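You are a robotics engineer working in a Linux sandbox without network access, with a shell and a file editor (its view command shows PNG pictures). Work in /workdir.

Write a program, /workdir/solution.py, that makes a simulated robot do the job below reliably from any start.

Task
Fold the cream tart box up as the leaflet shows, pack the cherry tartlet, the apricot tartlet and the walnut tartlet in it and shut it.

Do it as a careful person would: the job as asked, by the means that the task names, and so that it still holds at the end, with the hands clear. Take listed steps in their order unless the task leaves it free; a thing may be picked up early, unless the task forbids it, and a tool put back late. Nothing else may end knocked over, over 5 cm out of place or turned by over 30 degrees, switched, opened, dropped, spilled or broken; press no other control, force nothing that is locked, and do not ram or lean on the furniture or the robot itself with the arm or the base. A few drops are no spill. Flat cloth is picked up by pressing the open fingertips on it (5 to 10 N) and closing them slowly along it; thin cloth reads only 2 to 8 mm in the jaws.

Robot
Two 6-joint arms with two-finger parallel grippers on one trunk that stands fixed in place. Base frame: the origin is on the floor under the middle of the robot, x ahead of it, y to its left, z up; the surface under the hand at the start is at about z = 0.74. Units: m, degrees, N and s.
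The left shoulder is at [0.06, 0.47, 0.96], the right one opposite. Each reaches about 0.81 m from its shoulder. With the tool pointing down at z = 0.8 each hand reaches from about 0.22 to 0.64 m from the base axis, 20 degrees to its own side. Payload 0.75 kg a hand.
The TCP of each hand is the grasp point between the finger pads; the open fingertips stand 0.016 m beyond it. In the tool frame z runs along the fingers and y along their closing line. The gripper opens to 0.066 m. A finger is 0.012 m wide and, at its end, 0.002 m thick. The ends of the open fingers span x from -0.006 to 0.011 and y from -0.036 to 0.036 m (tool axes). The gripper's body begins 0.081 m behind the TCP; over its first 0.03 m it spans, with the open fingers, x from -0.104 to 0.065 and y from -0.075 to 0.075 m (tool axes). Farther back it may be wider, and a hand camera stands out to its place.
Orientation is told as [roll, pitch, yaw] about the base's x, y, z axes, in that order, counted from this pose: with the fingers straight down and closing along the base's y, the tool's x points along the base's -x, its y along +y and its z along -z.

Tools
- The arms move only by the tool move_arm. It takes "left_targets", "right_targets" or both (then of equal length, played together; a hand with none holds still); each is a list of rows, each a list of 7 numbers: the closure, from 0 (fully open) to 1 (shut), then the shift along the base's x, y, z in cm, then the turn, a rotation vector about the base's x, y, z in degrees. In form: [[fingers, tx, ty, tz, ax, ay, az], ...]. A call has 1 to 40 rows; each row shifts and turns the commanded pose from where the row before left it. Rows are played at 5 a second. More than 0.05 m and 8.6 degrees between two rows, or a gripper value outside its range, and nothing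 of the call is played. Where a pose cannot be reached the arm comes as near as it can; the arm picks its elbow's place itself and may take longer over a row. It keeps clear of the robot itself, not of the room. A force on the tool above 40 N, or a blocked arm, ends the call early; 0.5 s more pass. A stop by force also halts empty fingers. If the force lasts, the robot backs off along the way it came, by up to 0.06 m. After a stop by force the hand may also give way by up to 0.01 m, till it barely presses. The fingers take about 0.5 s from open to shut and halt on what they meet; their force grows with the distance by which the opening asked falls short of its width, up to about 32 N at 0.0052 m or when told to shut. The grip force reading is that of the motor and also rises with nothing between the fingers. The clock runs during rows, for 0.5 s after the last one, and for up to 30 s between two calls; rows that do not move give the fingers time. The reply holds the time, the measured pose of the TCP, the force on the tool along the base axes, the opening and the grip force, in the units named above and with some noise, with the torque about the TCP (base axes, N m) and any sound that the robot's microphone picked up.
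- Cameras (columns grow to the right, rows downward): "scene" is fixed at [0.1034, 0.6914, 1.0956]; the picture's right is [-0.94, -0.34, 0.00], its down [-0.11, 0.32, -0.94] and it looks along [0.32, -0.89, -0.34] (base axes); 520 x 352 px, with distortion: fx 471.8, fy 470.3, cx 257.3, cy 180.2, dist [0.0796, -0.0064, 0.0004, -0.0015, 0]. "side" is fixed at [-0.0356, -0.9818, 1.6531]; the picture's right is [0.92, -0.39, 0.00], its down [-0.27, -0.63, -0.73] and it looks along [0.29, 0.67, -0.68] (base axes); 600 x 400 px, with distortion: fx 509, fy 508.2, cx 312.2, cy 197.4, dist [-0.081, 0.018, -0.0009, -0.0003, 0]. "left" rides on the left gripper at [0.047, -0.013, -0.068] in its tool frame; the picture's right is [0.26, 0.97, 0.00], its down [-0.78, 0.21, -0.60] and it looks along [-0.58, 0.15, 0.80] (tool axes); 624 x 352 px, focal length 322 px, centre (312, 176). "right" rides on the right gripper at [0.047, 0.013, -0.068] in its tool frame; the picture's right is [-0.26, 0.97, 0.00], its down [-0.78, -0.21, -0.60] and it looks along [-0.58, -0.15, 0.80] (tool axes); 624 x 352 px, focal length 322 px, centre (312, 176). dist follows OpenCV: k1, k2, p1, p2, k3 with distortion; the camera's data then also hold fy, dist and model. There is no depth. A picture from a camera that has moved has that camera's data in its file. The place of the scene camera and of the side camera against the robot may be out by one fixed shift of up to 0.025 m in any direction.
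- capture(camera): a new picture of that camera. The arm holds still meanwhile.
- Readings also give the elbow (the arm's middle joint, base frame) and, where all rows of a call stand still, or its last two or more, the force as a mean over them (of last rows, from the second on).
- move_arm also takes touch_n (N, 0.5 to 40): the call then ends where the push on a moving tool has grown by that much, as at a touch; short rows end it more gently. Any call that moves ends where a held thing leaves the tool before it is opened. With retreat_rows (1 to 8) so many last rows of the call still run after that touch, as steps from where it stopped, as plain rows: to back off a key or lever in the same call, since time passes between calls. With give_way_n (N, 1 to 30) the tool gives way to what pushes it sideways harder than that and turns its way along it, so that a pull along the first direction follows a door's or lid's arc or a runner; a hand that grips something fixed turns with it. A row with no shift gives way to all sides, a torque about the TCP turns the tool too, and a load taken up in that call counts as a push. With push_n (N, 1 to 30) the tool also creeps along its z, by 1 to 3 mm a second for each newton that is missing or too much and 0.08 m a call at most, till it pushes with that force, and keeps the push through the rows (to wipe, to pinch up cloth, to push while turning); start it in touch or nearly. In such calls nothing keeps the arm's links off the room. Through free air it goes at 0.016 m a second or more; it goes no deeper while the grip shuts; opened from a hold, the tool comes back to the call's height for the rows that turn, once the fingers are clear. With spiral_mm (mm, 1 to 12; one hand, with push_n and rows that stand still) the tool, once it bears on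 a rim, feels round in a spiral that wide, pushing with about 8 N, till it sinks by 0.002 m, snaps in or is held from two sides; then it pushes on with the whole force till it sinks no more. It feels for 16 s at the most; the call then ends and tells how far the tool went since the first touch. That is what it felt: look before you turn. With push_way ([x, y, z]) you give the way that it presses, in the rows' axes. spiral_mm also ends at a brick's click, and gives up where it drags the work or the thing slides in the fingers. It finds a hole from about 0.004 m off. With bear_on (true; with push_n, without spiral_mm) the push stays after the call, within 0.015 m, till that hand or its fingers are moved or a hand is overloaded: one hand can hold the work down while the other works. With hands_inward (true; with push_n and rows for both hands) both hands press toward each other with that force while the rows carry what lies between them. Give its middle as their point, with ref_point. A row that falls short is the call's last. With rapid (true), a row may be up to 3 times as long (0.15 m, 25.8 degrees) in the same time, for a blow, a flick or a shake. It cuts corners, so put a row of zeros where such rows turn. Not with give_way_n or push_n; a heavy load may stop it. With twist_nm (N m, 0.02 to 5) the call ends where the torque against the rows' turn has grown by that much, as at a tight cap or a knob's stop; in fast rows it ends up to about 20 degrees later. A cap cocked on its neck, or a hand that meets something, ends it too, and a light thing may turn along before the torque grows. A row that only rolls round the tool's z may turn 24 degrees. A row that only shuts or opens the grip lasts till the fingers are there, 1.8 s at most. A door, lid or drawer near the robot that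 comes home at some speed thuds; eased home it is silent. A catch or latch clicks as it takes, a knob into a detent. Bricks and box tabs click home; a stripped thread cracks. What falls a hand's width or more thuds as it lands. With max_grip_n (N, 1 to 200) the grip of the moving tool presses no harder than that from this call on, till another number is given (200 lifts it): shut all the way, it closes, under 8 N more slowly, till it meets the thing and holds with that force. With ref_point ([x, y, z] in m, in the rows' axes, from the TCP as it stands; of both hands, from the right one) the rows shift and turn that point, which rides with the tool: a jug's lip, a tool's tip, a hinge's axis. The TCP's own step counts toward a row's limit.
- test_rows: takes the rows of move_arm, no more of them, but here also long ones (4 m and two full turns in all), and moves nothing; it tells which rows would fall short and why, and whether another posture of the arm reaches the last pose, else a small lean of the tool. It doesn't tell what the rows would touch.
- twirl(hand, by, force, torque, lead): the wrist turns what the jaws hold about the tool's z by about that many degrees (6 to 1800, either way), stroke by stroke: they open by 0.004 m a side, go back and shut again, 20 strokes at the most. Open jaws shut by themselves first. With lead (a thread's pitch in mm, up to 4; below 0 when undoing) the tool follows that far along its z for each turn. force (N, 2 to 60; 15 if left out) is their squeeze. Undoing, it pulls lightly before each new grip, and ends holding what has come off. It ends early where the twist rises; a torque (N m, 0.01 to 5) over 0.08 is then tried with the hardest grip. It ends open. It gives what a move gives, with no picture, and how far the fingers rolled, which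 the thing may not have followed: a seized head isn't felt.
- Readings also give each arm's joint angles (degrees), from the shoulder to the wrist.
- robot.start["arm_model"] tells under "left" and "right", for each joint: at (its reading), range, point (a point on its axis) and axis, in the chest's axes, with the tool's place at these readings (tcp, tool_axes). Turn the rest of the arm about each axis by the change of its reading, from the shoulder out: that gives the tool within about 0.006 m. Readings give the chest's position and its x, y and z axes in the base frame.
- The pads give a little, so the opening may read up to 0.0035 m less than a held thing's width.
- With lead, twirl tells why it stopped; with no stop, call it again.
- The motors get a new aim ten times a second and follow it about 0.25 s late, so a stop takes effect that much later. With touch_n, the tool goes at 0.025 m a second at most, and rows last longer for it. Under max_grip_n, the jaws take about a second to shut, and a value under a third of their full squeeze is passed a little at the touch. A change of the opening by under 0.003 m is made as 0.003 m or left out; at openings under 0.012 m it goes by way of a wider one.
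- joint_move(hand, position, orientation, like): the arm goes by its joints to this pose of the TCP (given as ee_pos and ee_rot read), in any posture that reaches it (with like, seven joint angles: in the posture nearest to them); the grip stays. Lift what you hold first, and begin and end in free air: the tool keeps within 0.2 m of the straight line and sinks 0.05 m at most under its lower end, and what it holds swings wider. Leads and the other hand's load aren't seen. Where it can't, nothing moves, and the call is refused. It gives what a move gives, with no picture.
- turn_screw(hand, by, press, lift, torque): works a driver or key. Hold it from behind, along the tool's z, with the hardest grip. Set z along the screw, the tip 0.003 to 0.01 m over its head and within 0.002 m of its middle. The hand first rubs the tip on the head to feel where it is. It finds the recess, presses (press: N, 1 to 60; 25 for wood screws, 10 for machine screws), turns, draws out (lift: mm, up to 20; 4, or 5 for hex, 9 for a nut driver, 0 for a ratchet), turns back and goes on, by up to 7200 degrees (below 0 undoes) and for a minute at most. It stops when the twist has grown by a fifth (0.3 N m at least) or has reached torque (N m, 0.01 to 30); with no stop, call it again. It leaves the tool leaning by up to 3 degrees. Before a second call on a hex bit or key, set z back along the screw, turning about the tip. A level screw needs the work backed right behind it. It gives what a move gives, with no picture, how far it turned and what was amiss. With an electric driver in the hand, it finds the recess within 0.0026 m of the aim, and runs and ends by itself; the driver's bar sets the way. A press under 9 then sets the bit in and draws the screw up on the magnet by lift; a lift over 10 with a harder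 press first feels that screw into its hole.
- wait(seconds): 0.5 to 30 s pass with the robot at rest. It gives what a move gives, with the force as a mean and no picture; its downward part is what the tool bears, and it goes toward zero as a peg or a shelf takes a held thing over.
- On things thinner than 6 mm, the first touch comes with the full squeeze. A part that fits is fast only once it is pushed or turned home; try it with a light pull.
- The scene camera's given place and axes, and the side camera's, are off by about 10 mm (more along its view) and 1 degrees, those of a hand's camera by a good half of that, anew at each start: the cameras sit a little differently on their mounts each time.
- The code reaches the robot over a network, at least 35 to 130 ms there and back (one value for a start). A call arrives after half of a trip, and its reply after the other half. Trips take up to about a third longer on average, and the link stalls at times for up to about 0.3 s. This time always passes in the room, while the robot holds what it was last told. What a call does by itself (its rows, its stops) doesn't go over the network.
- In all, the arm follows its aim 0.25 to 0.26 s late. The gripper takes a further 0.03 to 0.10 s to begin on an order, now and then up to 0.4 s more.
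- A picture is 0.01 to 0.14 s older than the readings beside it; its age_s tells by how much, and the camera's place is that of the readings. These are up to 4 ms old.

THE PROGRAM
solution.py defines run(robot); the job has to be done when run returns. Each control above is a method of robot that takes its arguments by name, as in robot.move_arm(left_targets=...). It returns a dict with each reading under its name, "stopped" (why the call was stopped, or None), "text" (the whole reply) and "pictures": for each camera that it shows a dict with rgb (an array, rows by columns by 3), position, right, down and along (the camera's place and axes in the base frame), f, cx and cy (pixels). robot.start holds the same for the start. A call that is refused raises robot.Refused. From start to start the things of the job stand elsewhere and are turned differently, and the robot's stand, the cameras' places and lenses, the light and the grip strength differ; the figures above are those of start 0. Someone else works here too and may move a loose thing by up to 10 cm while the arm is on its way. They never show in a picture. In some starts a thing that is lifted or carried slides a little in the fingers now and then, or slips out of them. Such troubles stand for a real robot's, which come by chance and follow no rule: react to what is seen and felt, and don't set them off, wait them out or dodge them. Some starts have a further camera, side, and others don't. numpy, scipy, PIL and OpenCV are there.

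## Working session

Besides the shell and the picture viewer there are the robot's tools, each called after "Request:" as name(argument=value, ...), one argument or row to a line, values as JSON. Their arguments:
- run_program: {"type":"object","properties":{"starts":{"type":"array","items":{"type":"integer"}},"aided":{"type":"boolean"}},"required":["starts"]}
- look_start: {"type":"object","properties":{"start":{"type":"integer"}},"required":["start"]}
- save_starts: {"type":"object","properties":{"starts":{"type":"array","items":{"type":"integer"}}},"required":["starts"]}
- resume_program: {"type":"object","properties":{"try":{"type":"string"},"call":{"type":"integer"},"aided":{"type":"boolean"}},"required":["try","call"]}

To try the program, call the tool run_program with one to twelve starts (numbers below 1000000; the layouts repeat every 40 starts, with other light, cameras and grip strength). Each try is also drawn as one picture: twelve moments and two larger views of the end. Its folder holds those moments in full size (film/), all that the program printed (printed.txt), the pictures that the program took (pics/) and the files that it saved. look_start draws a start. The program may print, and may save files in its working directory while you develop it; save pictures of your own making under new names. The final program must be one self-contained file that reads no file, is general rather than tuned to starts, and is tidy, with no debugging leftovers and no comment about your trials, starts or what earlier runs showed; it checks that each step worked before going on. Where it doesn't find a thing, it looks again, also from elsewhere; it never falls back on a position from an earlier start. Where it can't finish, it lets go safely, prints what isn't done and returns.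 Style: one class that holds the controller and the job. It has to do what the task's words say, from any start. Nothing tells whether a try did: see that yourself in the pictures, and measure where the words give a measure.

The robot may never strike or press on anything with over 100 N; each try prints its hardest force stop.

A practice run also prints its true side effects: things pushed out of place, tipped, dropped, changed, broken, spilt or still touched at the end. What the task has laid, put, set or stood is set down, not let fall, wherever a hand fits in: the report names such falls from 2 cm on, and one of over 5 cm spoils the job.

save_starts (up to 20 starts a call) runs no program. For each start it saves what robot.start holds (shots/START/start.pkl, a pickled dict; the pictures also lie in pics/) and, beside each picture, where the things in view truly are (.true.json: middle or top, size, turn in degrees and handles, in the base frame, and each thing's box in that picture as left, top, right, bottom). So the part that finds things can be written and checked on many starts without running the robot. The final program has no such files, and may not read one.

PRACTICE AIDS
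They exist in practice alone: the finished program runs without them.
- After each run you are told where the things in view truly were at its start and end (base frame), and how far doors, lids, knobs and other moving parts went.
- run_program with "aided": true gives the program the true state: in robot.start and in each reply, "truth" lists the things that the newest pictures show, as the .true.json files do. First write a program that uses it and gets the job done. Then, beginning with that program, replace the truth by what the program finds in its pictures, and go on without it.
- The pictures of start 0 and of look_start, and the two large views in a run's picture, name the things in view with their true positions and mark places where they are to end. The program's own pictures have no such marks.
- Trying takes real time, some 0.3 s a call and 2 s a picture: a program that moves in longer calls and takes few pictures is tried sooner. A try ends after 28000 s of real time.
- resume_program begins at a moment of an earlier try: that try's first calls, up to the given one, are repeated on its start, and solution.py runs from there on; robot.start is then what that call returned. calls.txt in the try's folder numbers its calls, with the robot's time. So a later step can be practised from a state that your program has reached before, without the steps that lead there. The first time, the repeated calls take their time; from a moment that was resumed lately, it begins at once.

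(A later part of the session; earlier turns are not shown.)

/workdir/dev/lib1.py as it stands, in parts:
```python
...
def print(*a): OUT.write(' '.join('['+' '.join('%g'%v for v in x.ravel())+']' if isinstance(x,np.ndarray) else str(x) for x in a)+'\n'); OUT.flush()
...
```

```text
truly, at the end (base frame, m): cream tart box middle [0.345, -0.057, 0.741], turned -179.0 degrees; cherry tartlet middle [0.338, -0.016, 0.752], turned 34.0 degrees; cream tart box inside top [0.345, -0.058, 0.743], turned -179.0 degrees; apricot tartlet middle [0.303, -0.079, 0.752], turned 120.0 degrees; walnut tartlet middle [0.382, -0.075, 0.752], turned 165.0 degrees; cream tart box back wall middle [0.348, -0.149, 0.767], turned to 88.4 degrees (shut 90.0, open 0.0); cream tart box left back ear middle [0.417, -0.143, 0.767], turned to 90.7 degrees (shut 90.0, open 0.0); black baking tray middle [0.42, 0.161, 0.746], turned 55.0 degrees; cream tart box lid middle [0.346, -0.063, 0.788], turned to 93.7 degrees (shut 90.0, open 0.0); cream tart box wall top middle [0.343, 0.032, 0.792], turned to 83.5 degrees (shut 90.0, open 0.0); cream tart box right lid wing middle [0.252, -0.063, 0.769], turned to 87.9 degrees (shut 90.0, open 0.0); cream tart box right side middle [0.248, -0.059, 0.767], turned to 89.6 degrees (shut 90.0, open 0.0); cream tart box front wall middle [0.343, 0.035, 0.767], turned to 89.5 degrees (shut 90.0, open 0.0); cream tart box right front ear middle [0.275, 0.03, 0.767], turned to 89.6 degrees (shut 90.0, open 0.0); cream tart box inner wall middle [0.343, 0.028, 0.768], turned to 95.6 degrees (shut 90.0, open 0.0); cream tart box left lid wing middle [0.439, -0.058, 0.769], turned to 87.9 degrees (shut 90.0, open 0.0)
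truly, parts that move: cream tart box front wall turns from 90 (shut) to 0 (open) degrees: -0 at the start, -1.9 to 90.5 on the way, 89.5 at the end; cream tart box wall top turns from 90 (shut) to 0 (open) degrees: -0 at the start, -0.1 to 98.5 on the way, 83.5 at the end; cream tart box inner wall turns from 90 (shut) to 0 (open) degrees: 0 at the start, 0 to 109.2 on the way, 95.6 at the end; cream tart box left front ear turns from 90 (shut) to 0 (open) degrees: -0 at the start, -1.9 to 145.8 on the way, 89.6 at the end; cream tart box left side turns from 90 (shut) to 0 (open) degrees: 0 at the start, 0 to 135.8 on the way, 89.6 at the end; cream tart box back wall turns from 90 (shut) to 0 (open) degrees: -0 at the start, -7.7 to 90.5 on the way, 88.4 at the end; cream tart box left back ear turns from 90 (shut) to 0 (open) degrees: 0 at the start, -2.2 to 147.6 on the way, 90.7 at the end; cream tart box lid turns from 90 (shut) to 0 (open) degrees: 0 at the start, -6 to 93.7 on the way, 93.7 at the end
The box is folded, packed and shut.

start 226: the program ran to its end; ended at 833 s after 340 calls; force stops 0; side effects: none; picture: runs/099_start226/film.png
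truly, at the start (base frame, m): cream tart box middle [0.327, -0.161, 0.741], turned 177.0 degrees; cherry tartlet middle [0.364, 0.232, 0.754], turned 133.0 degrees; cream tart box inside top [0.327, -0.163, 0.743], turned 177.0 degrees; apricot tartlet middle [0.301, 0.179, 0.754], turned 173.0 degrees; walnut tartlet middle [0.239, 0.126, 0.754], turned -147.0 degrees; cream tart box left side middle [0.449, -0.168, 0.741], turned to 0.0 degrees (shut 90.0, open 0.0); cream tart box front wall middle [0.333, -0.044, 0.741], turned to -0.0 degrees (shut 90.0, open 0.0); cream tart box back wall middle [0.32, -0.277, 0.741], turned to -0.0 degrees (shut 90.0, open 0.0); cream tart box left front ear middle [0.456, -0.05, 0.741], turned to -0.0 degrees (shut 90.0, open 0.0); cream tart box left back ear middle [0.443, -0.284, 0.741], turned to 0.0 degrees (shut 90.0, open 0.0); cream tart box wall top middle [0.335, -0.016, 0.741], turned to -0.0 degrees (shut 90.0, open 0.0); cream tart box right side middle [0.204, -0.154, 0.741], turned to 0.0 degrees (shut 90.0, open 0.0); cream tart box inner wall middle [0.337, 0.012, 0.741], turned to 0.0 degrees (shut 90.0, open 0.0); tart box leaflet middle [0.646, -0.13, 0.873], turned -83.0 degrees; cream tart box right front ear middle [0.211, -0.037, 0.741], turned to -0.0 degrees (shut 90.0, open 0.0); cream tart box right back ear middle [0.198, -0.27, 0.741], turned to 0.0 degrees (shut 90.0, open 0.0)
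truly, at the end (base frame, m): cream tart box middle [0.342, -0.063, 0.741], turned -180.0 degrees; cherry tartlet middle [0.299, -0.082, 0.752], turned 157.0 degrees; cream tart box inside top [0.342, -0.065, 0.743], turned -180.0 degrees; apricot tartlet middle [0.379, -0.081, 0.752], turned -146.0 degrees; walnut tartlet middle [0.337, -0.027, 0.752], turned -56.0 degrees; cream tart box back wall middle [0.342, -0.155, 0.767], turned to 88.5 degrees (shut 90.0, open 0.0); cream tart box right back ear middle [0.273, -0.151, 0.767], turned to 90.9 degrees (shut 90.0, open 0.0); black baking tray middle [0.301, 0.179, 0.746], turned 133.0 degrees; cream tart box left back ear middle [0.412, -0.151, 0.767], turned to 90.9 degrees (shut 90.0, open 0.0); cream tart box lid middle [0.342, -0.069, 0.788], turned to 93.7 degrees (shut 90.0, open 0.0); cream tart box right lid wing middle [0.248, -0.067, 0.769], turned to 87.9 degrees (shut 90.0, open 0.0); cream tart box right side middle [0.245, -0.063, 0.767], turned to 89.6 degrees (shut 90.0, open 0.0); cream tart box wall top middle [0.342, 0.025, 0.792], turned to 84.4 degrees (shut 90.0, open 0.0); cream tart box front wall middle [0.342, 0.029, 0.767], turned to 89.5 degrees (shut 90.0, open 0.0); cream tart box left lid wing middle [0.436, -0.067, 0.769], turned to 87.9 degrees (shut 90.0, open 0.0); cream tart box right front ear middle [0.274, 0.025, 0.767], turned to 89.6 degrees (shut 90.0, open 0.0)
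truly, parts that move: cream tart box left side turns from 90 (shut) to 0 (open) degrees: 0 at the start, 0 to 135.7 on the way, 89.6 at the end; cream tart box front wall turns from 90 (shut) to 0 (open) degrees: -0 at the start, -0.3 to 90.5 on the way, 89.5 at the end; cream tart box back wall turns from 90 (shut) to 0 (open) degrees: -0 at the start, -1.8 to 90.5 on the way, 88.5 at the end; cream tart box left front ear turns from 90 (shut) to 0 (open) degrees: -0 at the start, -1.8 to 145.8 on the way, 89.6 at the end; cream tart box left back ear turns from 90 (shut) to 0 (open) degrees: 0 at the start, -1.9 to 147.7 on the way, 90.9 at the end; cream tart box wall top turns from 90 (shut) to 0 (open) degrees: -0 at the start, -0.3 to 99.4 on the way, 84.4 at the end; cream tart box right side turns from 90 (shut) to 0 (open) degrees: 0 at the start, 0 to 135.9 on the way, 89.6 at the end; cream tart box inner wall turns from 90 (shut) to 0 (open) degrees: 0 at the start, -0.5 to 109.1 on the way, 94.7 at the end
The box is folded, packed and shut.

start 227: the program ran to its end; ended at 853 s after 357 calls; force stops 0; side effects: none; picture: runs/099_start227/film.png
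truly, at the start (base frame, m): cream tart box middle [0.469, -0.057, 0.741], turned 180.0 degrees; cherry tartlet middle [0.585, 0.293, 0.754], turned 111.0 degrees; cream tart box inside top [0.469, -0.059, 0.743], turned 180.0 degrees; apricot tartlet middle [0.507, 0.268, 0.754], turned 151.0 degrees; walnut tartlet middle [0.429, 0.243, 0.754], turned -169.0 degrees; cream tart box right side middle [0.346, -0.057, 0.741], turned to 0.0 degrees (shut 90.0, open 0.0); cream tart box right back ear middle [0.346, -0.173, 0.741], turned to 0.0 degrees (shut 90.0, open 0.0); cream tart box right front ear middle [0.347, 0.061, 0.741], turned to -0.0 degrees (shut 90.0, open 0.0); cream tart box back wall middle [0.468, -0.174, 0.741], turned to -0.0 degrees (shut 90.0, open 0.0); cream tart box front wall middle [0.469, 0.06, 0.741], turned to -0.0 degrees (shut 90.0, open 0.0); cream tart box wall top middle [0.469, 0.088, 0.741], turned to -0.0 degrees (shut 90.0, open 0.0); cream tart box inner wall middle [0.469, 0.116, 0.741], turned to 0.0 degrees (shut 90.0, open 0.0); black baking tray middle [0.507, 0.268, 0.746], turned 111.0 degrees; cream tart box right lid wing middle [0.355, -0.288, 0.741], turned to 0.0 degrees (shut 90.0, open 0.0); cream tart box left side middle [0.591, -0.058, 0.741], turned to 0.0 degrees (shut 90.0, open 0.0); cream tart box lid middle [0.467, -0.286, 0.741], turned to 0.0 degrees (shut 90.0, open 0.0)
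truly, at the end (base frame, m): cream tart box middle [0.342, -0.06, 0.741], turned -179.0 degrees; cherry tartlet middle [0.337, -0.02, 0.752], turned 68.0 degrees; cream tart box inside top [0.342, -0.062, 0.743], turned -179.0 degrees; apricot tartlet middle [0.301, -0.084, 0.752], turned 109.0 degrees; walnut tartlet middle [0.374, -0.075, 0.752], turned -139.0 degrees; cream tart box back wall middle [0.344, -0.153, 0.767], turned to 87.8 degrees (shut 90.0, open 0.0); cream tart box right back ear middle [0.274, -0.15, 0.767], turned to 90.0 degrees (shut 90.0, open 0.0); cream tart box left back ear middle [0.414, -0.147, 0.767], turned to 90.0 degrees (shut 90.0, open 0.0); cream tart box lid middle [0.342, -0.067, 0.788], turned to 94.4 degrees (shut 90.0, open 0.0); cream tart box right lid wing middle [0.249, -0.067, 0.769], turned to 87.9 degrees (shut 90.0, open 0.0); black baking tray middle [0.507, 0.268, 0.746], turned 111.0 degrees; cream tart box right side middle [0.245, -0.062, 0.767], turned to 89.6 degrees (shut 90.0, open 0.0); cream tart box wall top middle [0.341, 0.028, 0.792], turned to 82.5 degrees (shut 90.0, open 0.0); cream tart box left lid wing middle [0.436, -0.063, 0.769], turned to 87.9 degrees (shut 90.0, open 0.0); cream tart box front wall middle [0.341, 0.031, 0.767], turned to 89.5 degrees (shut 90.0, open 0.0); cream tart box left side middle [0.44, -0.059, 0.767], turned to 89.6 degrees (shut 90.0, open 0.0)
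truly, parts that move: cream tart box right side turns from 90 (shut) to 0 (open) degrees: 0 at the start, 0 to 134.8 on the way, 89.6 at the end; cream tart box right back ear turns from 90 (shut) to 0 (open) degrees: 0 at the start, -0.8 to 146.6 on the way, 90 at the end; cream tart box right front ear turns from 90 (shut) to 0 (open) degrees: -0 at the start, -2.9 to 147 on the way, 89.6 at the end; cream tart box back wall turns from 90 (shut) to 0 (open) degrees: -0 at the start, -0.8 to 90.5 on the way, 87.8 at the end; cream tart box front wall turns from 90 (shut) to 0 (open) degrees: -0 at the start, -0.7 to 90.5 on the way, 89.5 at the end; cream tart box wall top turns from 90 (shut) to 0 (open) degrees: -0 at the start, -0.1 to 97.3 on the way, 82.5 at the end; cream tart box inner wall turns from 90 (shut) to 0 (open) degrees: 0 at the start, 0 to 108.9 on the way, 96.7 at the end; cream tart box right lid wing turns from 90 (shut) to 0 (open) degrees: 0 at the start, 0 to 144.2 on the way, 87.9 at the end
While trying to raise the near side: the ear slipped from the fingertips.
The box is folded, packed and shut.

start 228: the program ran to its end; ended at 821 s after 326 calls; force stops 0; side effects: none; picture: runs/099_start228/film.png
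truly, at the start (base frame, m): cream tart box middle [0.358, -0.039, 0.741], turned 164.0 degrees; cherry tartlet middle [0.459, 0.239, 0.754], turned 95.0 degrees; cream tart box inside top [0.357, -0.04, 0.743], turned 164.0 degrees; apricot tartlet middle [0.377, 0.236, 0.754], turned 135.0 degrees; walnut tartlet middle [0.295, 0.233, 0.754], turned 175.0 degrees; cream tart box back wall middle [0.326, -0.151, 0.741], turned to -0.0 degrees (shut 90.0, open 0.0); cream tart box right side middle [0.24, -0.005, 0.741], turned to 0.0 degrees (shut 90.0, open 0.0); cream tart box front wall middle [0.39, 0.074, 0.741], turned to -0.0 degrees (shut 90.0, open 0.0); cream tart box left side middle [0.476, -0.072, 0.741], turned to 0.0 degrees (shut 90.0, open 0.0); cream tart box right back ear middle [0.208, -0.117, 0.741], turned to 0.0 degrees (shut 90.0, open 0.0); cream tart box wall top middle [0.397, 0.101, 0.741], turned to -0.0 degrees (shut 90.0, open 0.0); cream tart box left back ear middle [0.444, -0.184, 0.741], turned to 0.0 degrees (shut 90.0, open 0.0); cream tart box right front ear middle [0.272, 0.108, 0.741], turned to -0.0 degrees (shut 90.0, open 0.0); black baking tray middle [0.377, 0.236, 0.746], turned 95.0 degrees; cream tart box left front ear middle [0.508, 0.041, 0.741], turned to -0.0 degrees (shut 90.0, open 0.0); cream tart box inner wall middle [0.405, 0.128, 0.741], turned to 0.0 degrees (shut 90.0, open 0.0)
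truly, at the end (base frame, m): cream tart box middle [0.336, -0.063, 0.741], turned -179.0 degrees; cherry tartlet middle [0.33, -0.023, 0.752], turned 124.0 degrees; cream tart box inside top [0.336, -0.064, 0.743], turned -179.0 degrees; apricot tartlet middle [0.293, -0.083, 0.752], turned 157.0 degrees; walnut tartlet middle [0.373, -0.075, 0.752], turned -148.0 degrees; cream tart box back wall middle [0.338, -0.155, 0.767], turned to 87.9 degrees (shut 90.0, open 0.0); black baking tray middle [0.377, 0.236, 0.746], turned 95.0 degrees; cream tart box left back ear middle [0.407, -0.149, 0.767], turned to 90.0 degrees (shut 90.0, open 0.0); cream tart box lid middle [0.336, -0.069, 0.788], turned to 94.3 degrees (shut 90.0, open 0.0); cream tart box right lid wing middle [0.242, -0.069, 0.769], turned to 87.9 degrees (shut 90.0, open 0.0); cream tart box right side middle [0.238, -0.064, 0.767], turned to 89.6 degrees (shut 90.0, open 0.0); cream tart box wall top middle [0.334, 0.026, 0.792], turned to 83.9 degrees (shut 90.0, open 0.0); cream tart box left lid wing middle [0.43, -0.065, 0.769], turned to 87.9 degrees (shut 90.0, open 0.0); cream tart box front wall middle [0.334, 0.029, 0.767], turned to 89.5 degrees (shut 90.0, open 0.0); cream tart box left side middle [0.434, -0.061, 0.767], turned to 89.6 degrees (shut 90.0, open 0.0); cream tart box right front ear middle [0.266, 0.025, 0.767], turned to 89.6 degrees (shut 90.0, open 0.0)
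truly, parts that move: cream tart box back wall turns from 90 (shut) to 0 (open) degrees: -0 at the start, -1.5 to 90.5 on the way, 87.9 at the end; cream tart box right side turns from 90 (shut) to 0 (open) degrees: 0 at the start, 0 to 135.2 on the way, 89.6 at the end; cream tart box front wall turns from 90 (shut) to 0 (open) degrees: -0 at the start, -0.8 to 90.5 on the way, 89.5 at the end; cream tart box left side turns from 90 (shut) to 0 (open) degrees: 0 at the start, 0 to 135.6 on the way, 89.6 at the end; cream tart box right back ear turns from 90 (shut) to 0 (open) degrees: 0 at the start, -1.4 to 146.7 on the way, 90 at the end; cream tart box wall top turns from 90 (shut) to 0 (open) degrees: -0 at the start, -0.2 to 99.7 on the way, 83.9 at the end; cream tart box left back ear turns from 90 (shut) to 0 (open) degrees: 0 at the start, -1.7 to 146.5 on the way, 90 at the end; cream tart box right front ear turns from 90 (shut) to 0 (open) degrees: -0 at the start, -1.3 to 146.6 on the way, 89.6 at the end
The box is folded, packed and shut.

start 229: the program ran to its end; ended at 906 s after 383 calls; force stops 0; side effects: none; picture: runs/099_start229/film.png
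truly, at the start (base frame, m): cream tart box middle [0.366, -0.125, 0.741], turned 174.0 degrees; cherry tartlet middle [0.292, 0.145, 0.754], turned -83.0 degrees; cream tart box inside top [0.366, -0.126, 0.743], turned 174.0 degrees; apricot tartlet middle [0.374, 0.15, 0.754], turned -43.0 degrees; walnut tartlet middle [0.456, 0.156, 0.754], turned -3.0 degrees; black baking tray middle [0.374, 0.15, 0.746], turned -83.0 degrees; cream tart box inner wall middle [0.384, 0.048, 0.741], turned to 0.0 degrees (shut 90.0, open 0.0); cream tart box wall top middle [0.381, 0.02, 0.741], turned to -0.0 degrees (shut 90.0, open 0.0); cream tart box right side middle [0.244, -0.112, 0.741], turned to 0.0 degrees (shut 90.0, open 0.0); cream tart box front wall middle [0.378, -0.008, 0.741], turned to -0.0 degrees (shut 90.0, open 0.0); cream tart box right front ear middle [0.257, 0.005, 0.741], turned to -0.0 degrees (shut 90.0, open 0.0); cream tart box right back ear middle [0.232, -0.227, 0.741], turned to 0.0 degrees (shut 90.0, open 0.0); cream tart box left front ear middle [0.5, -0.02, 0.741], turned to -0.0 degrees (shut 90.0, open 0.0); cream tart box back wall middle [0.354, -0.241, 0.741], turned to -0.0 degrees (shut 90.0, open 0.0); cream tart box left side middle [0.488, -0.137, 0.741], turned to 0.0 degrees (shut 90.0, open 0.0); cream tart box right lid wing middle [0.23, -0.343, 0.741], turned to 0.0 degrees (shut 90.0, open 0.0)
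truly, at the end (base frame, m): cream tart box middle [0.348, -0.061, 0.741], turned 180.0 degrees; cherry tartlet middle [0.342, -0.021, 0.752], turned -35.0 degrees; cream tart box inside top [0.348, -0.063, 0.743], turned 180.0 degrees; apricot tartlet middle [0.382, -0.074, 0.752], turned -13.0 degrees; walnut tartlet middle [0.306, -0.079, 0.752], turned -31.0 degrees; cream tart box back wall middle [0.348, -0.153, 0.767], turned to 88.9 degrees (shut 90.0, open 0.0); cream tart box right back ear middle [0.278, -0.148, 0.767], turned to 91.4 degrees (shut 90.0, open 0.0); cream tart box left back ear middle [0.418, -0.149, 0.767], turned to 91.4 degrees (shut 90.0, open 0.0); black baking tray middle [0.374, 0.15, 0.746], turned -83.0 degrees; cream tart box lid middle [0.348, -0.067, 0.788], turned to 93.3 degrees (shut 90.0, open 0.0); cream tart box right lid wing middle [0.255, -0.064, 0.769], turned to 87.9 degrees (shut 90.0, open 0.0); cream tart box right side middle [0.251, -0.06, 0.767], turned to 89.6 degrees (shut 90.0, open 0.0); cream tart box wall top middle [0.349, 0.028, 0.792], turned to 83.2 degrees (shut 90.0, open 0.0); cream tart box front wall middle [0.349, 0.031, 0.767], turned to 89.5 degrees (shut 90.0, open 0.0); cream tart box right front ear middle [0.28, 0.028, 0.767], turned to 89.6 degrees (shut 90.0, open 0.0); cream tart box left lid wing middle [0.442, -0.065, 0.769], turned to 87.9 degrees (shut 90.0, open 0.0)
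truly, parts that move: cream tart box inner wall turns from 90 (shut) to 0 (open) degrees: 0 at the start, 0 to 109 on the way, 96 at the end; cream tart box wall top turns from 90 (shut) to 0 (open) degrees: -0 at the start, -0.2 to 97.1 on the way, 83.2 at the end; cream tart box right side turns from 90 (shut) to 0 (open) degrees: 0 at the start, 0 to 135.1 on the way, 89.6 at the end; cream tart box front wall turns from 90 (shut) to 0 (open) degrees: -0 at the start, -1.5 to 90.9 on the way, 89.5 at the end; cream tart box right front ear turns from 90 (shut) to 0 (open) degrees: -0 at the start, -1.1 to 147.5 on the way, 89.6 at the end; cream tart box right back ear turns from 90 (shut) to 0 (open) degrees: 0 at the start, -1.1 to 146.1 on the way, 91.4 at the end; cream tart box left front ear turns from 90 (shut) to 0 (open) degrees: -0 at the start, -2 to 147.1 on the way, 89.6 at the end; cream tart box back wall turns from 90 (shut) to 0 (open) degrees: -0 at the start, -1.7 to 90.5 on the way, 88.9 at the end
The box is folded, packed and shut.
```

View /workdir/runs/099_start229/film.png

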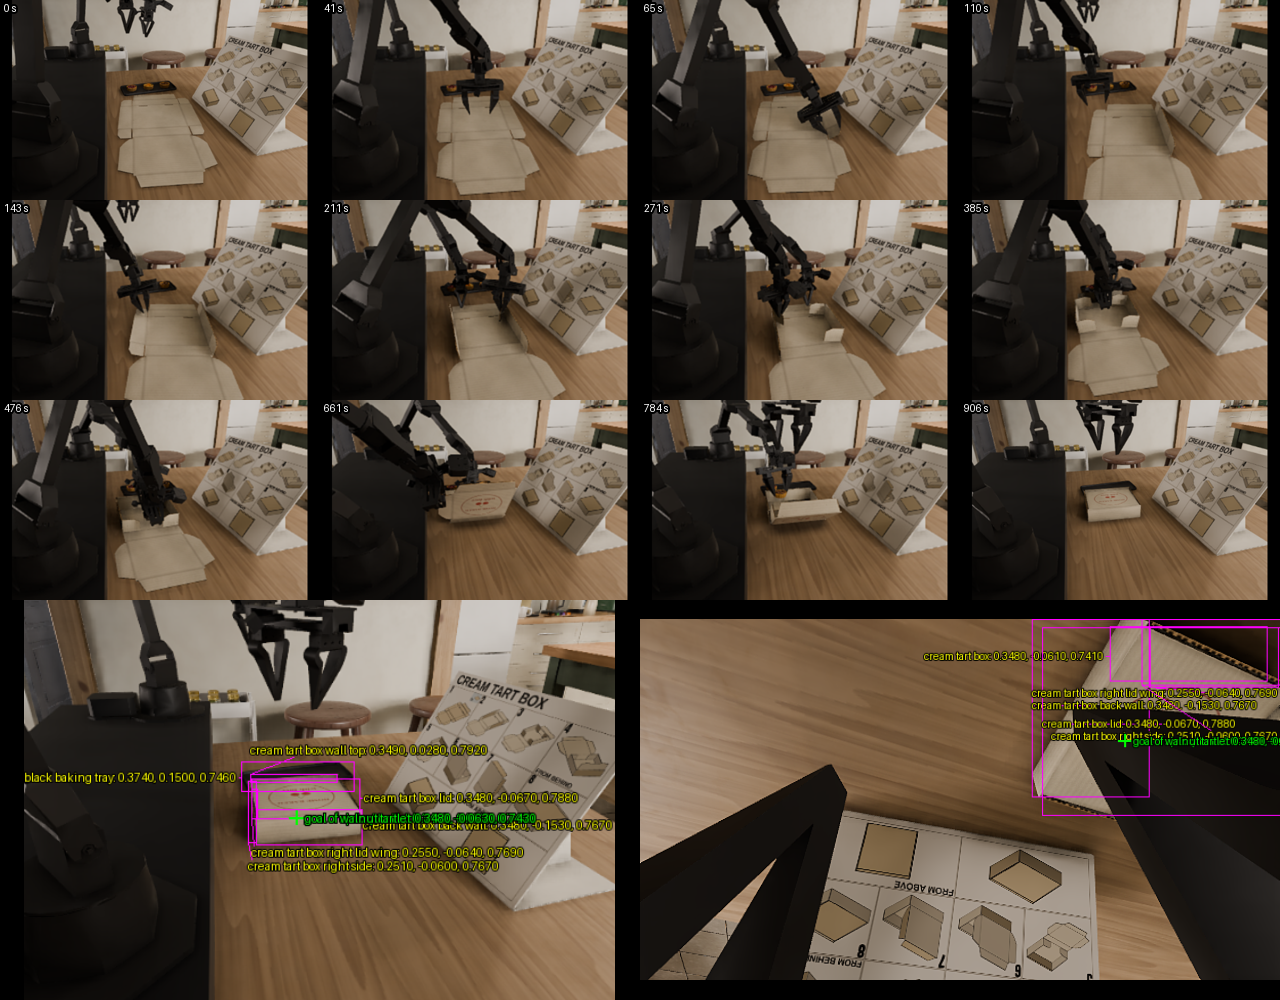

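```bash
cd /workdir && cp solution.py old/final099.py && cp -r src old/s099 && ls runs/099_start229/film && sed -n 1,330p solution.py
```

```text
00_0s.png
01_41s.png
02_65s.png
03_110s.png
04_143s.png
05_211s.png
06_271s.png
07_385s.png
08_476s.png
09_661s.png
10_784s.png
11_906s.png
"""Fold the cream tart box as its leaflet shows, pack the three tartlets in it and shut it.

The hand cameras keep one estimate up to date: where the box lies, how far each crease is bent, and how far
each arm's readings are out. Every fold is planned from that estimate, overbent because card springs back,
and looked at again before the next one begins.
"""
import re
from contextlib import suppress
from types import SimpleNamespace

import cv2
import numpy as np
from scipy.spatial.transform import Rotation

LEFT, RIGHT = HANDS = ('left', 'right')
X, Y, Z = np.eye(3)
MM = 0.001
TABLE = 0.740
CARD = 0.003
SET = 0.59                               # the share of a held bend that the card keeps
STARTED, EAR_IN = 12, 78                 # degrees at which a side can be gripped, and an ear is in
DOUBLED = 0.0095                         # the jaws shut to less than this on the rolled front wall
PINCH_AT = {'far': -114, 'near': 112}    # mm along a side where it is started off the table
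BEND_AT = {'far': -50, 'near': 20}       # and where it is gripped to be bent
SPOTS = (36, -18, 3), (-44, -22, 3), (-4, 37, 3)    # for the tartlets, mm from the middle of the base
TRIES = 8

JOINTS = [0, 1, 3, 4, 5, 6]              # the third joint reading is a fixed dummy
OPEN = 0.066
TIP = np.array([0.0045, 0.0, 0.016])     # midway between the fingertips, tool axes
HAND = 0.216                             # from the wrist to the fingertips
STRETCHED, REACH = 0.606, 0.58           # from the shoulder to the wrist: at most, and with ease
TRUNK = 0.205                            # the box's walls keep beyond this x
KEEP_OUT = (0.755, 0.785, 0.84), (0.28, 0.25, 0.215)    # and at these heights the TCP keeps beyond these x

# How far a joint trails its command: friction (rad), and the parts that grow with the
# gravity torque of one kilogram at the hand (rad per N m); then its stiffness (N m per rad).
FRICTION = np.radians([0.275, 0.06, 0.55, 0.14, 0.177, 0.366])
LOAD_FRICTION = np.radians([0, 0.149, 0, 0, 0, 0])
SAG = np.radians([0, 0.276, 0.139, 0.8, 0.175, 0])
STIFFNESS = np.array([65.0, 265.0, 227.0, 25.0, 45.0, 10.0])

# The estimate: the box's x, y and yaw; 14 crease angles; for each arm six joint errors, a shift of its base
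# and one of its tool; and the shift and turn by which the camera is out in one picture alone.
BOX, CREASES, JITTER = slice(0, 3), slice(3, 17), slice(41, 47)
ARM = {LEFT: slice(17, 29), RIGHT: slice(29, 41)}
ARM_SPREAD = np.array([0.015, 0.008, 0.008, 0.05, 0.035, 0.04] + [0.004] * 3 + [0.001] * 3)
ARM_DRIFT = np.array([0.0002] * 3 + [0.0008] * 3 + [0.0003] * 3 + [0.0] * 3)
JITTER_SPREAD = np.array([0.0006] * 3 + [0.003] * 3)
SURE = 2.9                               # a crease known less well than by so many degrees is searched for

CELL = 0.002                             # the table as a grid
GRID = np.dstack(np.meshgrid(np.arange(0.1, 0.8, CELL), np.arange(-0.7, 0.6, CELL), indexing='ij'))


def unit(vector):
    vector = np.asarray(vector, float)
    return vector / np.maximum(np.linalg.norm(vector, axis=-1, keepdims=True), 1e-12)


def polar(radius, degrees):
    return radius * np.array([np.cos(np.radians(degrees)), np.sin(np.radians(degrees))])


def from_vector(vector):
    return Rotation.from_rotvec(vector).as_matrix()


def to_vector(matrix):
    return Rotation.from_matrix(matrix).as_rotvec()


def turn(axis, degrees):
    return from_vector(np.radians(degrees) * unit(axis))


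def tool_axes(roll_pitch_yaw):
    """The tool's axes (columns) for an orientation as the robot tells it."""
    return Rotation.from_euler('xyz', roll_pitch_yaw, degrees=True).as_matrix() @ np.diag([-1.0, 1.0, -1.0])


def hand_axes(back, facing):
    """Tool axes, given the way from the fingertips to the wrist and the side that the hand camera sees."""
    z = -unit(back)
    x = -unit(facing - z * (z @ facing))
    return np.column_stack([x, np.cross(z, x), z])


def pose(tip, axes, gap=None, force=(0, 0, 0), rows=1):
    """A pose of the fingertips, with the opening to ask for, the force to exert and the fewest rows to take."""
    return SimpleNamespace(tip=np.array(tip, float), axes=axes, gap=gap, force=np.array(force, float), rows=rows)


def shifted(start, shift=0.0, rows=1, force=(0, 0, 0), gap=None):
    return pose(start.tip + shift, start.axes, start.gap if gap is None else gap, force, rows)


def lattice(*ranges):
    """All combinations of the values, one to a row."""
    return np.stack(np.meshgrid(*ranges, indexing='ij'), -1).reshape(-1, len(ranges))


def either_way(reach, step):
    return step * np.arange(-round(reach / step), round(reach / step) + 1)


def project(camera, points):
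    local = (points - camera.place) @ camera.axes
    return camera.centre + camera.focal * local[..., :2] / np.maximum(local[..., 2:], 1e-3)


def sample(image, pixels):
    """The image's values at a table of pixels, with NaN outside it."""
    return cv2.remap(image, np.clip(pixels, -9, 9999).astype(np.float32), None, cv2.INTER_LINEAR, borderValue=np.nan)


def make_panels():
    """The blank in mm: u points away from the robot, v toward the front wall.

    Each panel has its parent, a point of its crease, its way outward from there, and its convex outline."""
    def mirrored(*half):
        return [*half, *[(-u, v) for u, v in half[::-1]]]

    def sided(sign, *outline):
        return [(sign * u, v) for u, v in outline[::sign]]

    panels = {
        'base': (None, (0, 0), (0, 0), mirrored((97.5, -91.6), (97.5, 91.6))),
        'front wall': ('base', (0, 91.6), (0, 1), mirrored((97.7, 91.6), (97.7, 141.6))),
        'wall top': ('front wall', (0, 141.6), (0, 1), mirrored((94.2, 141.6), (94.0, 148.5))),
        'inner wall': ('wall top', (0, 148.5), (0, 1), mirrored((94.0, 148.5), (92.2, 194.9))),
        'back wall': ('base', (0, -91.6), (0, -1), mirrored((97.5, -141.6), (97.5, -91.6))),
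        'lid': ('back wall', (0, -141.6), (0, -1), mirrored((93.3, -314), (93.3, -141.6))),
        'flap': ('lid', (0, -314), (0, -1), mirrored((77, -356.7), (88, -314)))}
    for side, sign in (('far', 1), ('near', -1)):
        panels[side + ' side'] = ('base', (sign * 97.5, 0), (sign, 0), sided(
            sign, (97.5, -88.4), (147.9, -88.4), (147.9, 88.4), (97.5, 88.4)))
        panels[side + ' front ear'] = (side + ' side', (sign * 97.5, 88.2), (0, 1), sided(
            sign, (99.8, 88.2), (146, 88.2), (146, 128.5), (136, 147), (99.8, 147)))
        panels[side + ' back ear'] = (side + ' side', (sign * 97.5, -88.2), (0, -1), sided(
            sign, (100, -145.9), (135.5, -145.9), (146, -126.5), (146, -88.2), (100, -88.2)))
        panels[side + ' wing'] = ('lid', (sign * 93, -141.6), (sign, 0), sided(
            sign, (93, -307.8), (135, -291.5), (135, -193), (122.6, -170.6), (111.5, -157.5), (101, -149.7),
            (93, -148)))
    return {name: SimpleNamespace(parent=parent, crease=np.array([*crease, 1.5]) * MM, out=np.array([*out, 0.0]),
                                  outline=np.array(outline) * MM, number=number, index=2 + number)
            for number, (name, (parent, crease, out, outline)) in enumerate(panels.items())}


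def make_slabs():
    """The blank as convex slabs (panels, tabs and slots) for casting rays, and points along the slabs' edges."""
    shapes = [(panel.number, panel.outline, True) for panel in PANELS.values()]
    corners = np.array([(1, -1), (1, 1), (-1, 1), (-1, -1)])
    for sign in (1, -1):
        shapes.append((PANELS['inner wall'].number, ((sign * 54.5, 196.4) + corners * (17, 1.5)) * MM, True))
        shapes.append((PANELS['base'].number, ((sign * 53.2, 84.65) + corners * (17.7, 1.95)) * MM, False))
    planes, points = [], []
    for owner, outline, card in shapes:
        top = CARD if card else 1.02 * CARD
        sides = [(*Z, top, card), (*-Z, 0, card)]
        for start, end in zip(outline, np.roll(outline, -1, 0)):
            along, length = unit(end - start), np.linalg.norm(end - start)
            out = np.array([along[1], -along[0]])
            joined = any(cv2.pointPolygonTest(np.float32(other / MM), tuple((start + end) / 2 / MM + out), True) > 0
                         for _, other, _ in shapes)
            sides.append((*out, 0, out @ start, card and joined))
            count = int(length / 0.007)
            points += [(*(start + (k + 0.5) / count * (end - start)), z, *along, 0, owner, joined and card)
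                       for k in range(count) for z in (0, top)]
        planes.append(sides + sides[:1] * (9 - len(sides)))
    planes, points = np.array(planes), np.array(points)
    return (SimpleNamespace(owner=[shape[0] for shape in shapes], normal=planes[..., :3], offset=planes[..., 3],
                            card=planes[..., 4] > 0),
            SimpleNamespace(point=points[:, :3], along=points[:, 3:6], owner=points[:, 6].astype(int),
                            crease=points[:, 7] > 0))


def make_chains():
    """For each panel, the panels whose creases move it."""
    chains = np.eye(len(PANELS), dtype=bool)
    for panel in PANELS.values():
        if panel.parent:
            chains[panel.number] |= chains[PANELS[panel.parent].number]
    return chains


def make_finger_edges():
    """Points on the outline of the open fingers as their camera sees it, and the outline's way there (tool axes)."""
    points, ways = [], []
    for sign in (-1, 1):
        corners = np.array([(15.3, 48.7, -14), (9.1, 36, 16), (9.1, 33, 16), (-0.4, 33, 16.1), (-13.1, 36.5, -18.9)])
        corners = corners * (MM, sign * MM, MM)
        for start, count in ((0, 16), (2, 8), (3, 16)):
            way = corners[start + 1] - corners[start]
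            points += [corners[start] + share * way for share in np.linspace(1 / count, 1 - 1 / count, count)]
            ways += [sign * unit(way)] * count
    return SimpleNamespace(point=np.array(points), along=np.array(ways))


PANELS = make_panels()
SLABS, EDGES = make_slabs()
CHAINS = make_chains()
FINGER_EDGES = make_finger_edges()


class Packer:
    """Controller and job."""

    def __init__(self, robot):
        self.robot, self.last = robot, robot.start
        self.state, spread = np.zeros(JITTER.stop), np.zeros(JITTER.stop)
        spread[CREASES], spread[ARM[LEFT]], spread[ARM[RIGHT]] = 0.002, ARM_SPREAD, ARM_SPREAD
        self.doubt = np.diag(spread ** 2)
        self.arms, self.mounts, self.card_tint = {}, {}, {}
        self.view = self.clearance = self.table_edge = None
        self.heard, self.packed, self.worked = '', [], set()
        self.cramped = self.retrying = False
        for hand in HANDS:
            self.make_arm(hand)

    # ------------------------------------------------------------------ arms

    def make_arm(self, hand):
        model = self.robot.start['arm_model'][hand]
        chest = np.array(self.last['chest position'])
        arm = SimpleNamespace(
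            at=np.radians(model['at'])[JOINTS], limits=np.radians(model['range'])[JOINTS],
            points=np.array(model['point'])[JOINTS] + chest, axes=unit(np.array(model['axis'])[JOINTS]),
            tcp=np.array(model['tcp']) + chest, tool=from_vector(to_vector(np.array(model['tool_axes']).T)),
            closure=0.0, aim=None, going=np.zeros(6))
        arm.cross = np.cross(np.eye(3)[None], arm.axes[:, None])
        self.arms[hand] = arm
        self.anchor(hand)

    def forward(self, hand, q):
        """TCP, tool axes, Jacobian and joint places at these joint angles."""
        arm = self.arms[hand]
        angle = (q - arm.at)[:, None, None]
        steps = np.eye(3) + np.sin(angle) * arm.cross + (1 - np.cos(angle)) * arm.cross @ arm.cross
        rotation, shift = np.eye(3), np.zeros(3)
        places, axes = np.zeros((6, 3)), np.zeros((6, 3))
        for j in range(6):
            places[j], axes[j] = rotation @ arm.points[j] + shift, rotation @ arm.axes[j]
            rotation = rotation @ steps[j]
            shift = places[j] - rotation @ arm.points[j]
        tcp = rotation @ arm.tcp + shift
        return tcp, rotation @ arm.tool, np.vstack([np.cross(axes, tcp - places).T, axes.T]), places

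    def inverse(self, hand, tcp, axes, q):
        """Joint angles near q for a pose, or None."""
        limits = self.arms[hand].limits
        weight = np.array([1, 1, 1, 0.2, 0.2, 0.2])
        for _ in range(30):
            at, at_axes, jacobian, _ = self.forward(hand, q)
            error = np.r_[tcp - at, to_vector(axes @ at_axes.T)] * weight
            if np.linalg.norm(error) < 2e-5:
                return q
            jacobian = jacobian * weight[:, None]
            step = np.linalg.solve(jacobian.T @ jacobian + 1e-6 * np.eye(6), jacobian.T @ error)
            q = np.clip(q + step * min(1.0, 0.5 / np.abs(step).max()), limits[:, 0] + 0.05, limits[:, 1] - 0.05)
        return None

    def read_pose(self, hand):
        return np.array(self.last[hand + '_ee_pos']), tool_axes(self.last[hand + '_ee_rot'])

    def joints(self, hand):
        return np.radians(self.last[hand + '_joint angles'])[JOINTS]

    def gap(self, hand):
        return self.last[hand + '_finger_gap']

    def true_pose(self, hand, q=None, errors=None):
        """Where the fingertips truly are at these joint readings, and the tool's axes."""
        errors = self.state[ARM[hand]] if errors is None else errors
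        tcp, axes, _, _ = self.forward(hand, (self.joints(hand) if q is None else q) + errors[:6])
        return tcp + errors[6:9] + axes @ (errors[9:12] + TIP), axes

    def joints_for(self, hand, tip, axes, q):
        """The joint readings that truly put the fingertips at a pose, or None."""
        errors = self.state[ARM[hand]]
        q = self.inverse(hand, tip - errors[6:9] - axes @ (errors[9:12] + TIP), axes, q + errors[:6])
        return None if q is None else q - errors[:6]

    def lead(self, hand, q, going, force=None):
        """How far the joints must be commanded beyond q, going in these directions and exerting this force."""
        tcp, axes, jacobian, places = self.forward(hand, q)
        gravity = 9.81 * np.cross(jacobian[3:].T, tcp - 0.12 * axes[:, 2] - places)[:, 2]
        lead = SAG * gravity + (FRICTION + LOAD_FRICTION * np.abs(gravity)) * going
        if force is not None:
            lead = lead + jacobian.T @ np.r_[force, np.cross(axes @ TIP, force)] / STIFFNESS
        return lead

    def anchor(self, hand):
        """Take the commanded pose to be the one that holds the arm where it is."""
        arm, q = self.arms[hand], self.joints(hand)
        arm.command = self.forward(hand, q + self.lead(hand, q, 0))[:2]
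        arm.doubt = np.diag([0.004] * 3 + [0.006] * 3) ** 2

    def learn_command(self, hand, moved):
        """After a move through free air, the joints that moved tell where the command really lies."""
        arm, q = self.arms[hand], self.joints(hand)
        tcp, axes, jacobian, _ = self.forward(hand, q + self.lead(hand, q, arm.going))
        to_joints = np.linalg.pinv(jacobian, 1e-3)[moved]
        surprise = to_joints @ np.r_[tcp - arm.command[0], to_vector(axes @ arm.command[1].T)]
        arm.doubt = arm.doubt + np.diag([0.0005] * 3 + [0.0008] * 3) ** 2
        noise = to_joints @ np.diag([0.0006] * 3 + [0.002] * 3) ** 2 @ to_joints.T + 0.0012 ** 2 * np.eye(len(surprise))
        gain = arm.doubt @ to_joints.T @ np.linalg.inv(to_joints @ arm.doubt @ to_joints.T + noise)
        fix = gain @ surprise
        arm.doubt = arm.doubt - gain @ to_joints @ arm.doubt
        arm.command = arm.command[0] + fix[:3], from_vector(fix[3:]) @ arm.command[1]

    def call(self, name, **arguments):
        reply = getattr(self.robot, name)(**arguments)
        if 'clock' in reply:
            self.last = reply
        self.heard += reply.get('heard') or ''
        return reply

    def plan(self, hand, way, step):
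        """The commanded poses, row by row, for a way of poses, with the lead that the soft joints need."""
        arm = self.arms[hand]
        q = self.joints(hand)
        before = self.here(hand)
        closure, going = arm.closure, arm.going.copy()
        commands, travel, trailing = [], np.zeros(6), np.zeros(6)
        for goal in way:
            swing = to_vector(goal.axes @ before.axes.T)
            count = max(goal.rows, int(np.ceil(max(np.linalg.norm(goal.tip - before.tip) / step,
                                                   np.linalg.norm(swing) / min(4 * step, 0.11)))))
            closure = closure if goal.gap is None else float(np.clip(1 - goal.gap / OPEN, 0, 1))
```

```bash
cd /workdir && python3 - <<'E'
import glob,cv2,numpy as np
ims=[]
for s in range(220,230):
    fs=sorted(glob.glob(f'runs/099_start{s}/pics/*.png'))
    f=sorted(glob.glob(f'runs/099_start{s}/film/*.png'))[-1]
    a=cv2.imread(f); print(s,a.shape,len(fs),fs[-3:])
    a=cv2.resize(a,(480,320)); cv2.putText(a,str(s),(5,25),0,0.8,(0,255,255),2); ims.append(a)
ims+= [np.zeros_like(ims[0])]*2
cv2.imwrite('/tmp/m.png',np.vstack([np.hstack(ims[i:i+4]) for i in (0,4,8)]))
E
```

```text
220 (400, 640, 3) 63 ['runs/099_start220/pics/359_left.png', 'runs/099_start220/pics/361_left.png', 'runs/099_start220/pics/387_right.png']
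221 (400, 640, 3) 68 ['runs/099_start221/pics/393_left.png', 'runs/099_start221/pics/395_left.png', 'runs/099_start221/pics/420_right.png']
222 (400, 640, 3) 61 ['runs/099_start222/pics/346_left.png', 'runs/099_start222/pics/349_left.png', 'runs/099_start222/pics/374_right.png']
223 (400, 640, 3) 61 ['runs/099_start223/pics/364_left.png', 'runs/099_start223/pics/366_left.png', 'runs/099_start223/pics/391_right.png']
224 (400, 640, 3) 64 ['runs/099_start224/pics/348_left.png', 'runs/099_start224/pics/351_left.png', 'runs/099_start224/pics/376_right.png']
225 (400, 640, 3) 60 ['runs/099_start225/pics/345_left.png', 'runs/099_start225/pics/347_left.png', 'runs/099_start225/pics/372_right.png']
226 (400, 640, 3) 64 ['runs/099_start226/pics/361_left.png', 'runs/099_start226/pics/363_left.png', 'runs/099_start226/pics/389_right.png']
227 (400, 640, 3) 66 ['runs/099_start227/pics/380_left.png', 'runs/099_start227/pics/382_left.png', 'runs/099_start227/pics/407_right.png']
228 (400, 640, 3) 63 ['runs/099_start228/pics/348_left.png', 'runs/099_start228/pics/350_left.png', 'runs/099_start228/pics/375_right.png']
229 (400, 640, 3) 69 ['runs/099_start229/pics/406_left.png', 'runs/099_start229/pics/408_left.png', 'runs/099_start229/pics/433_right.png']
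```

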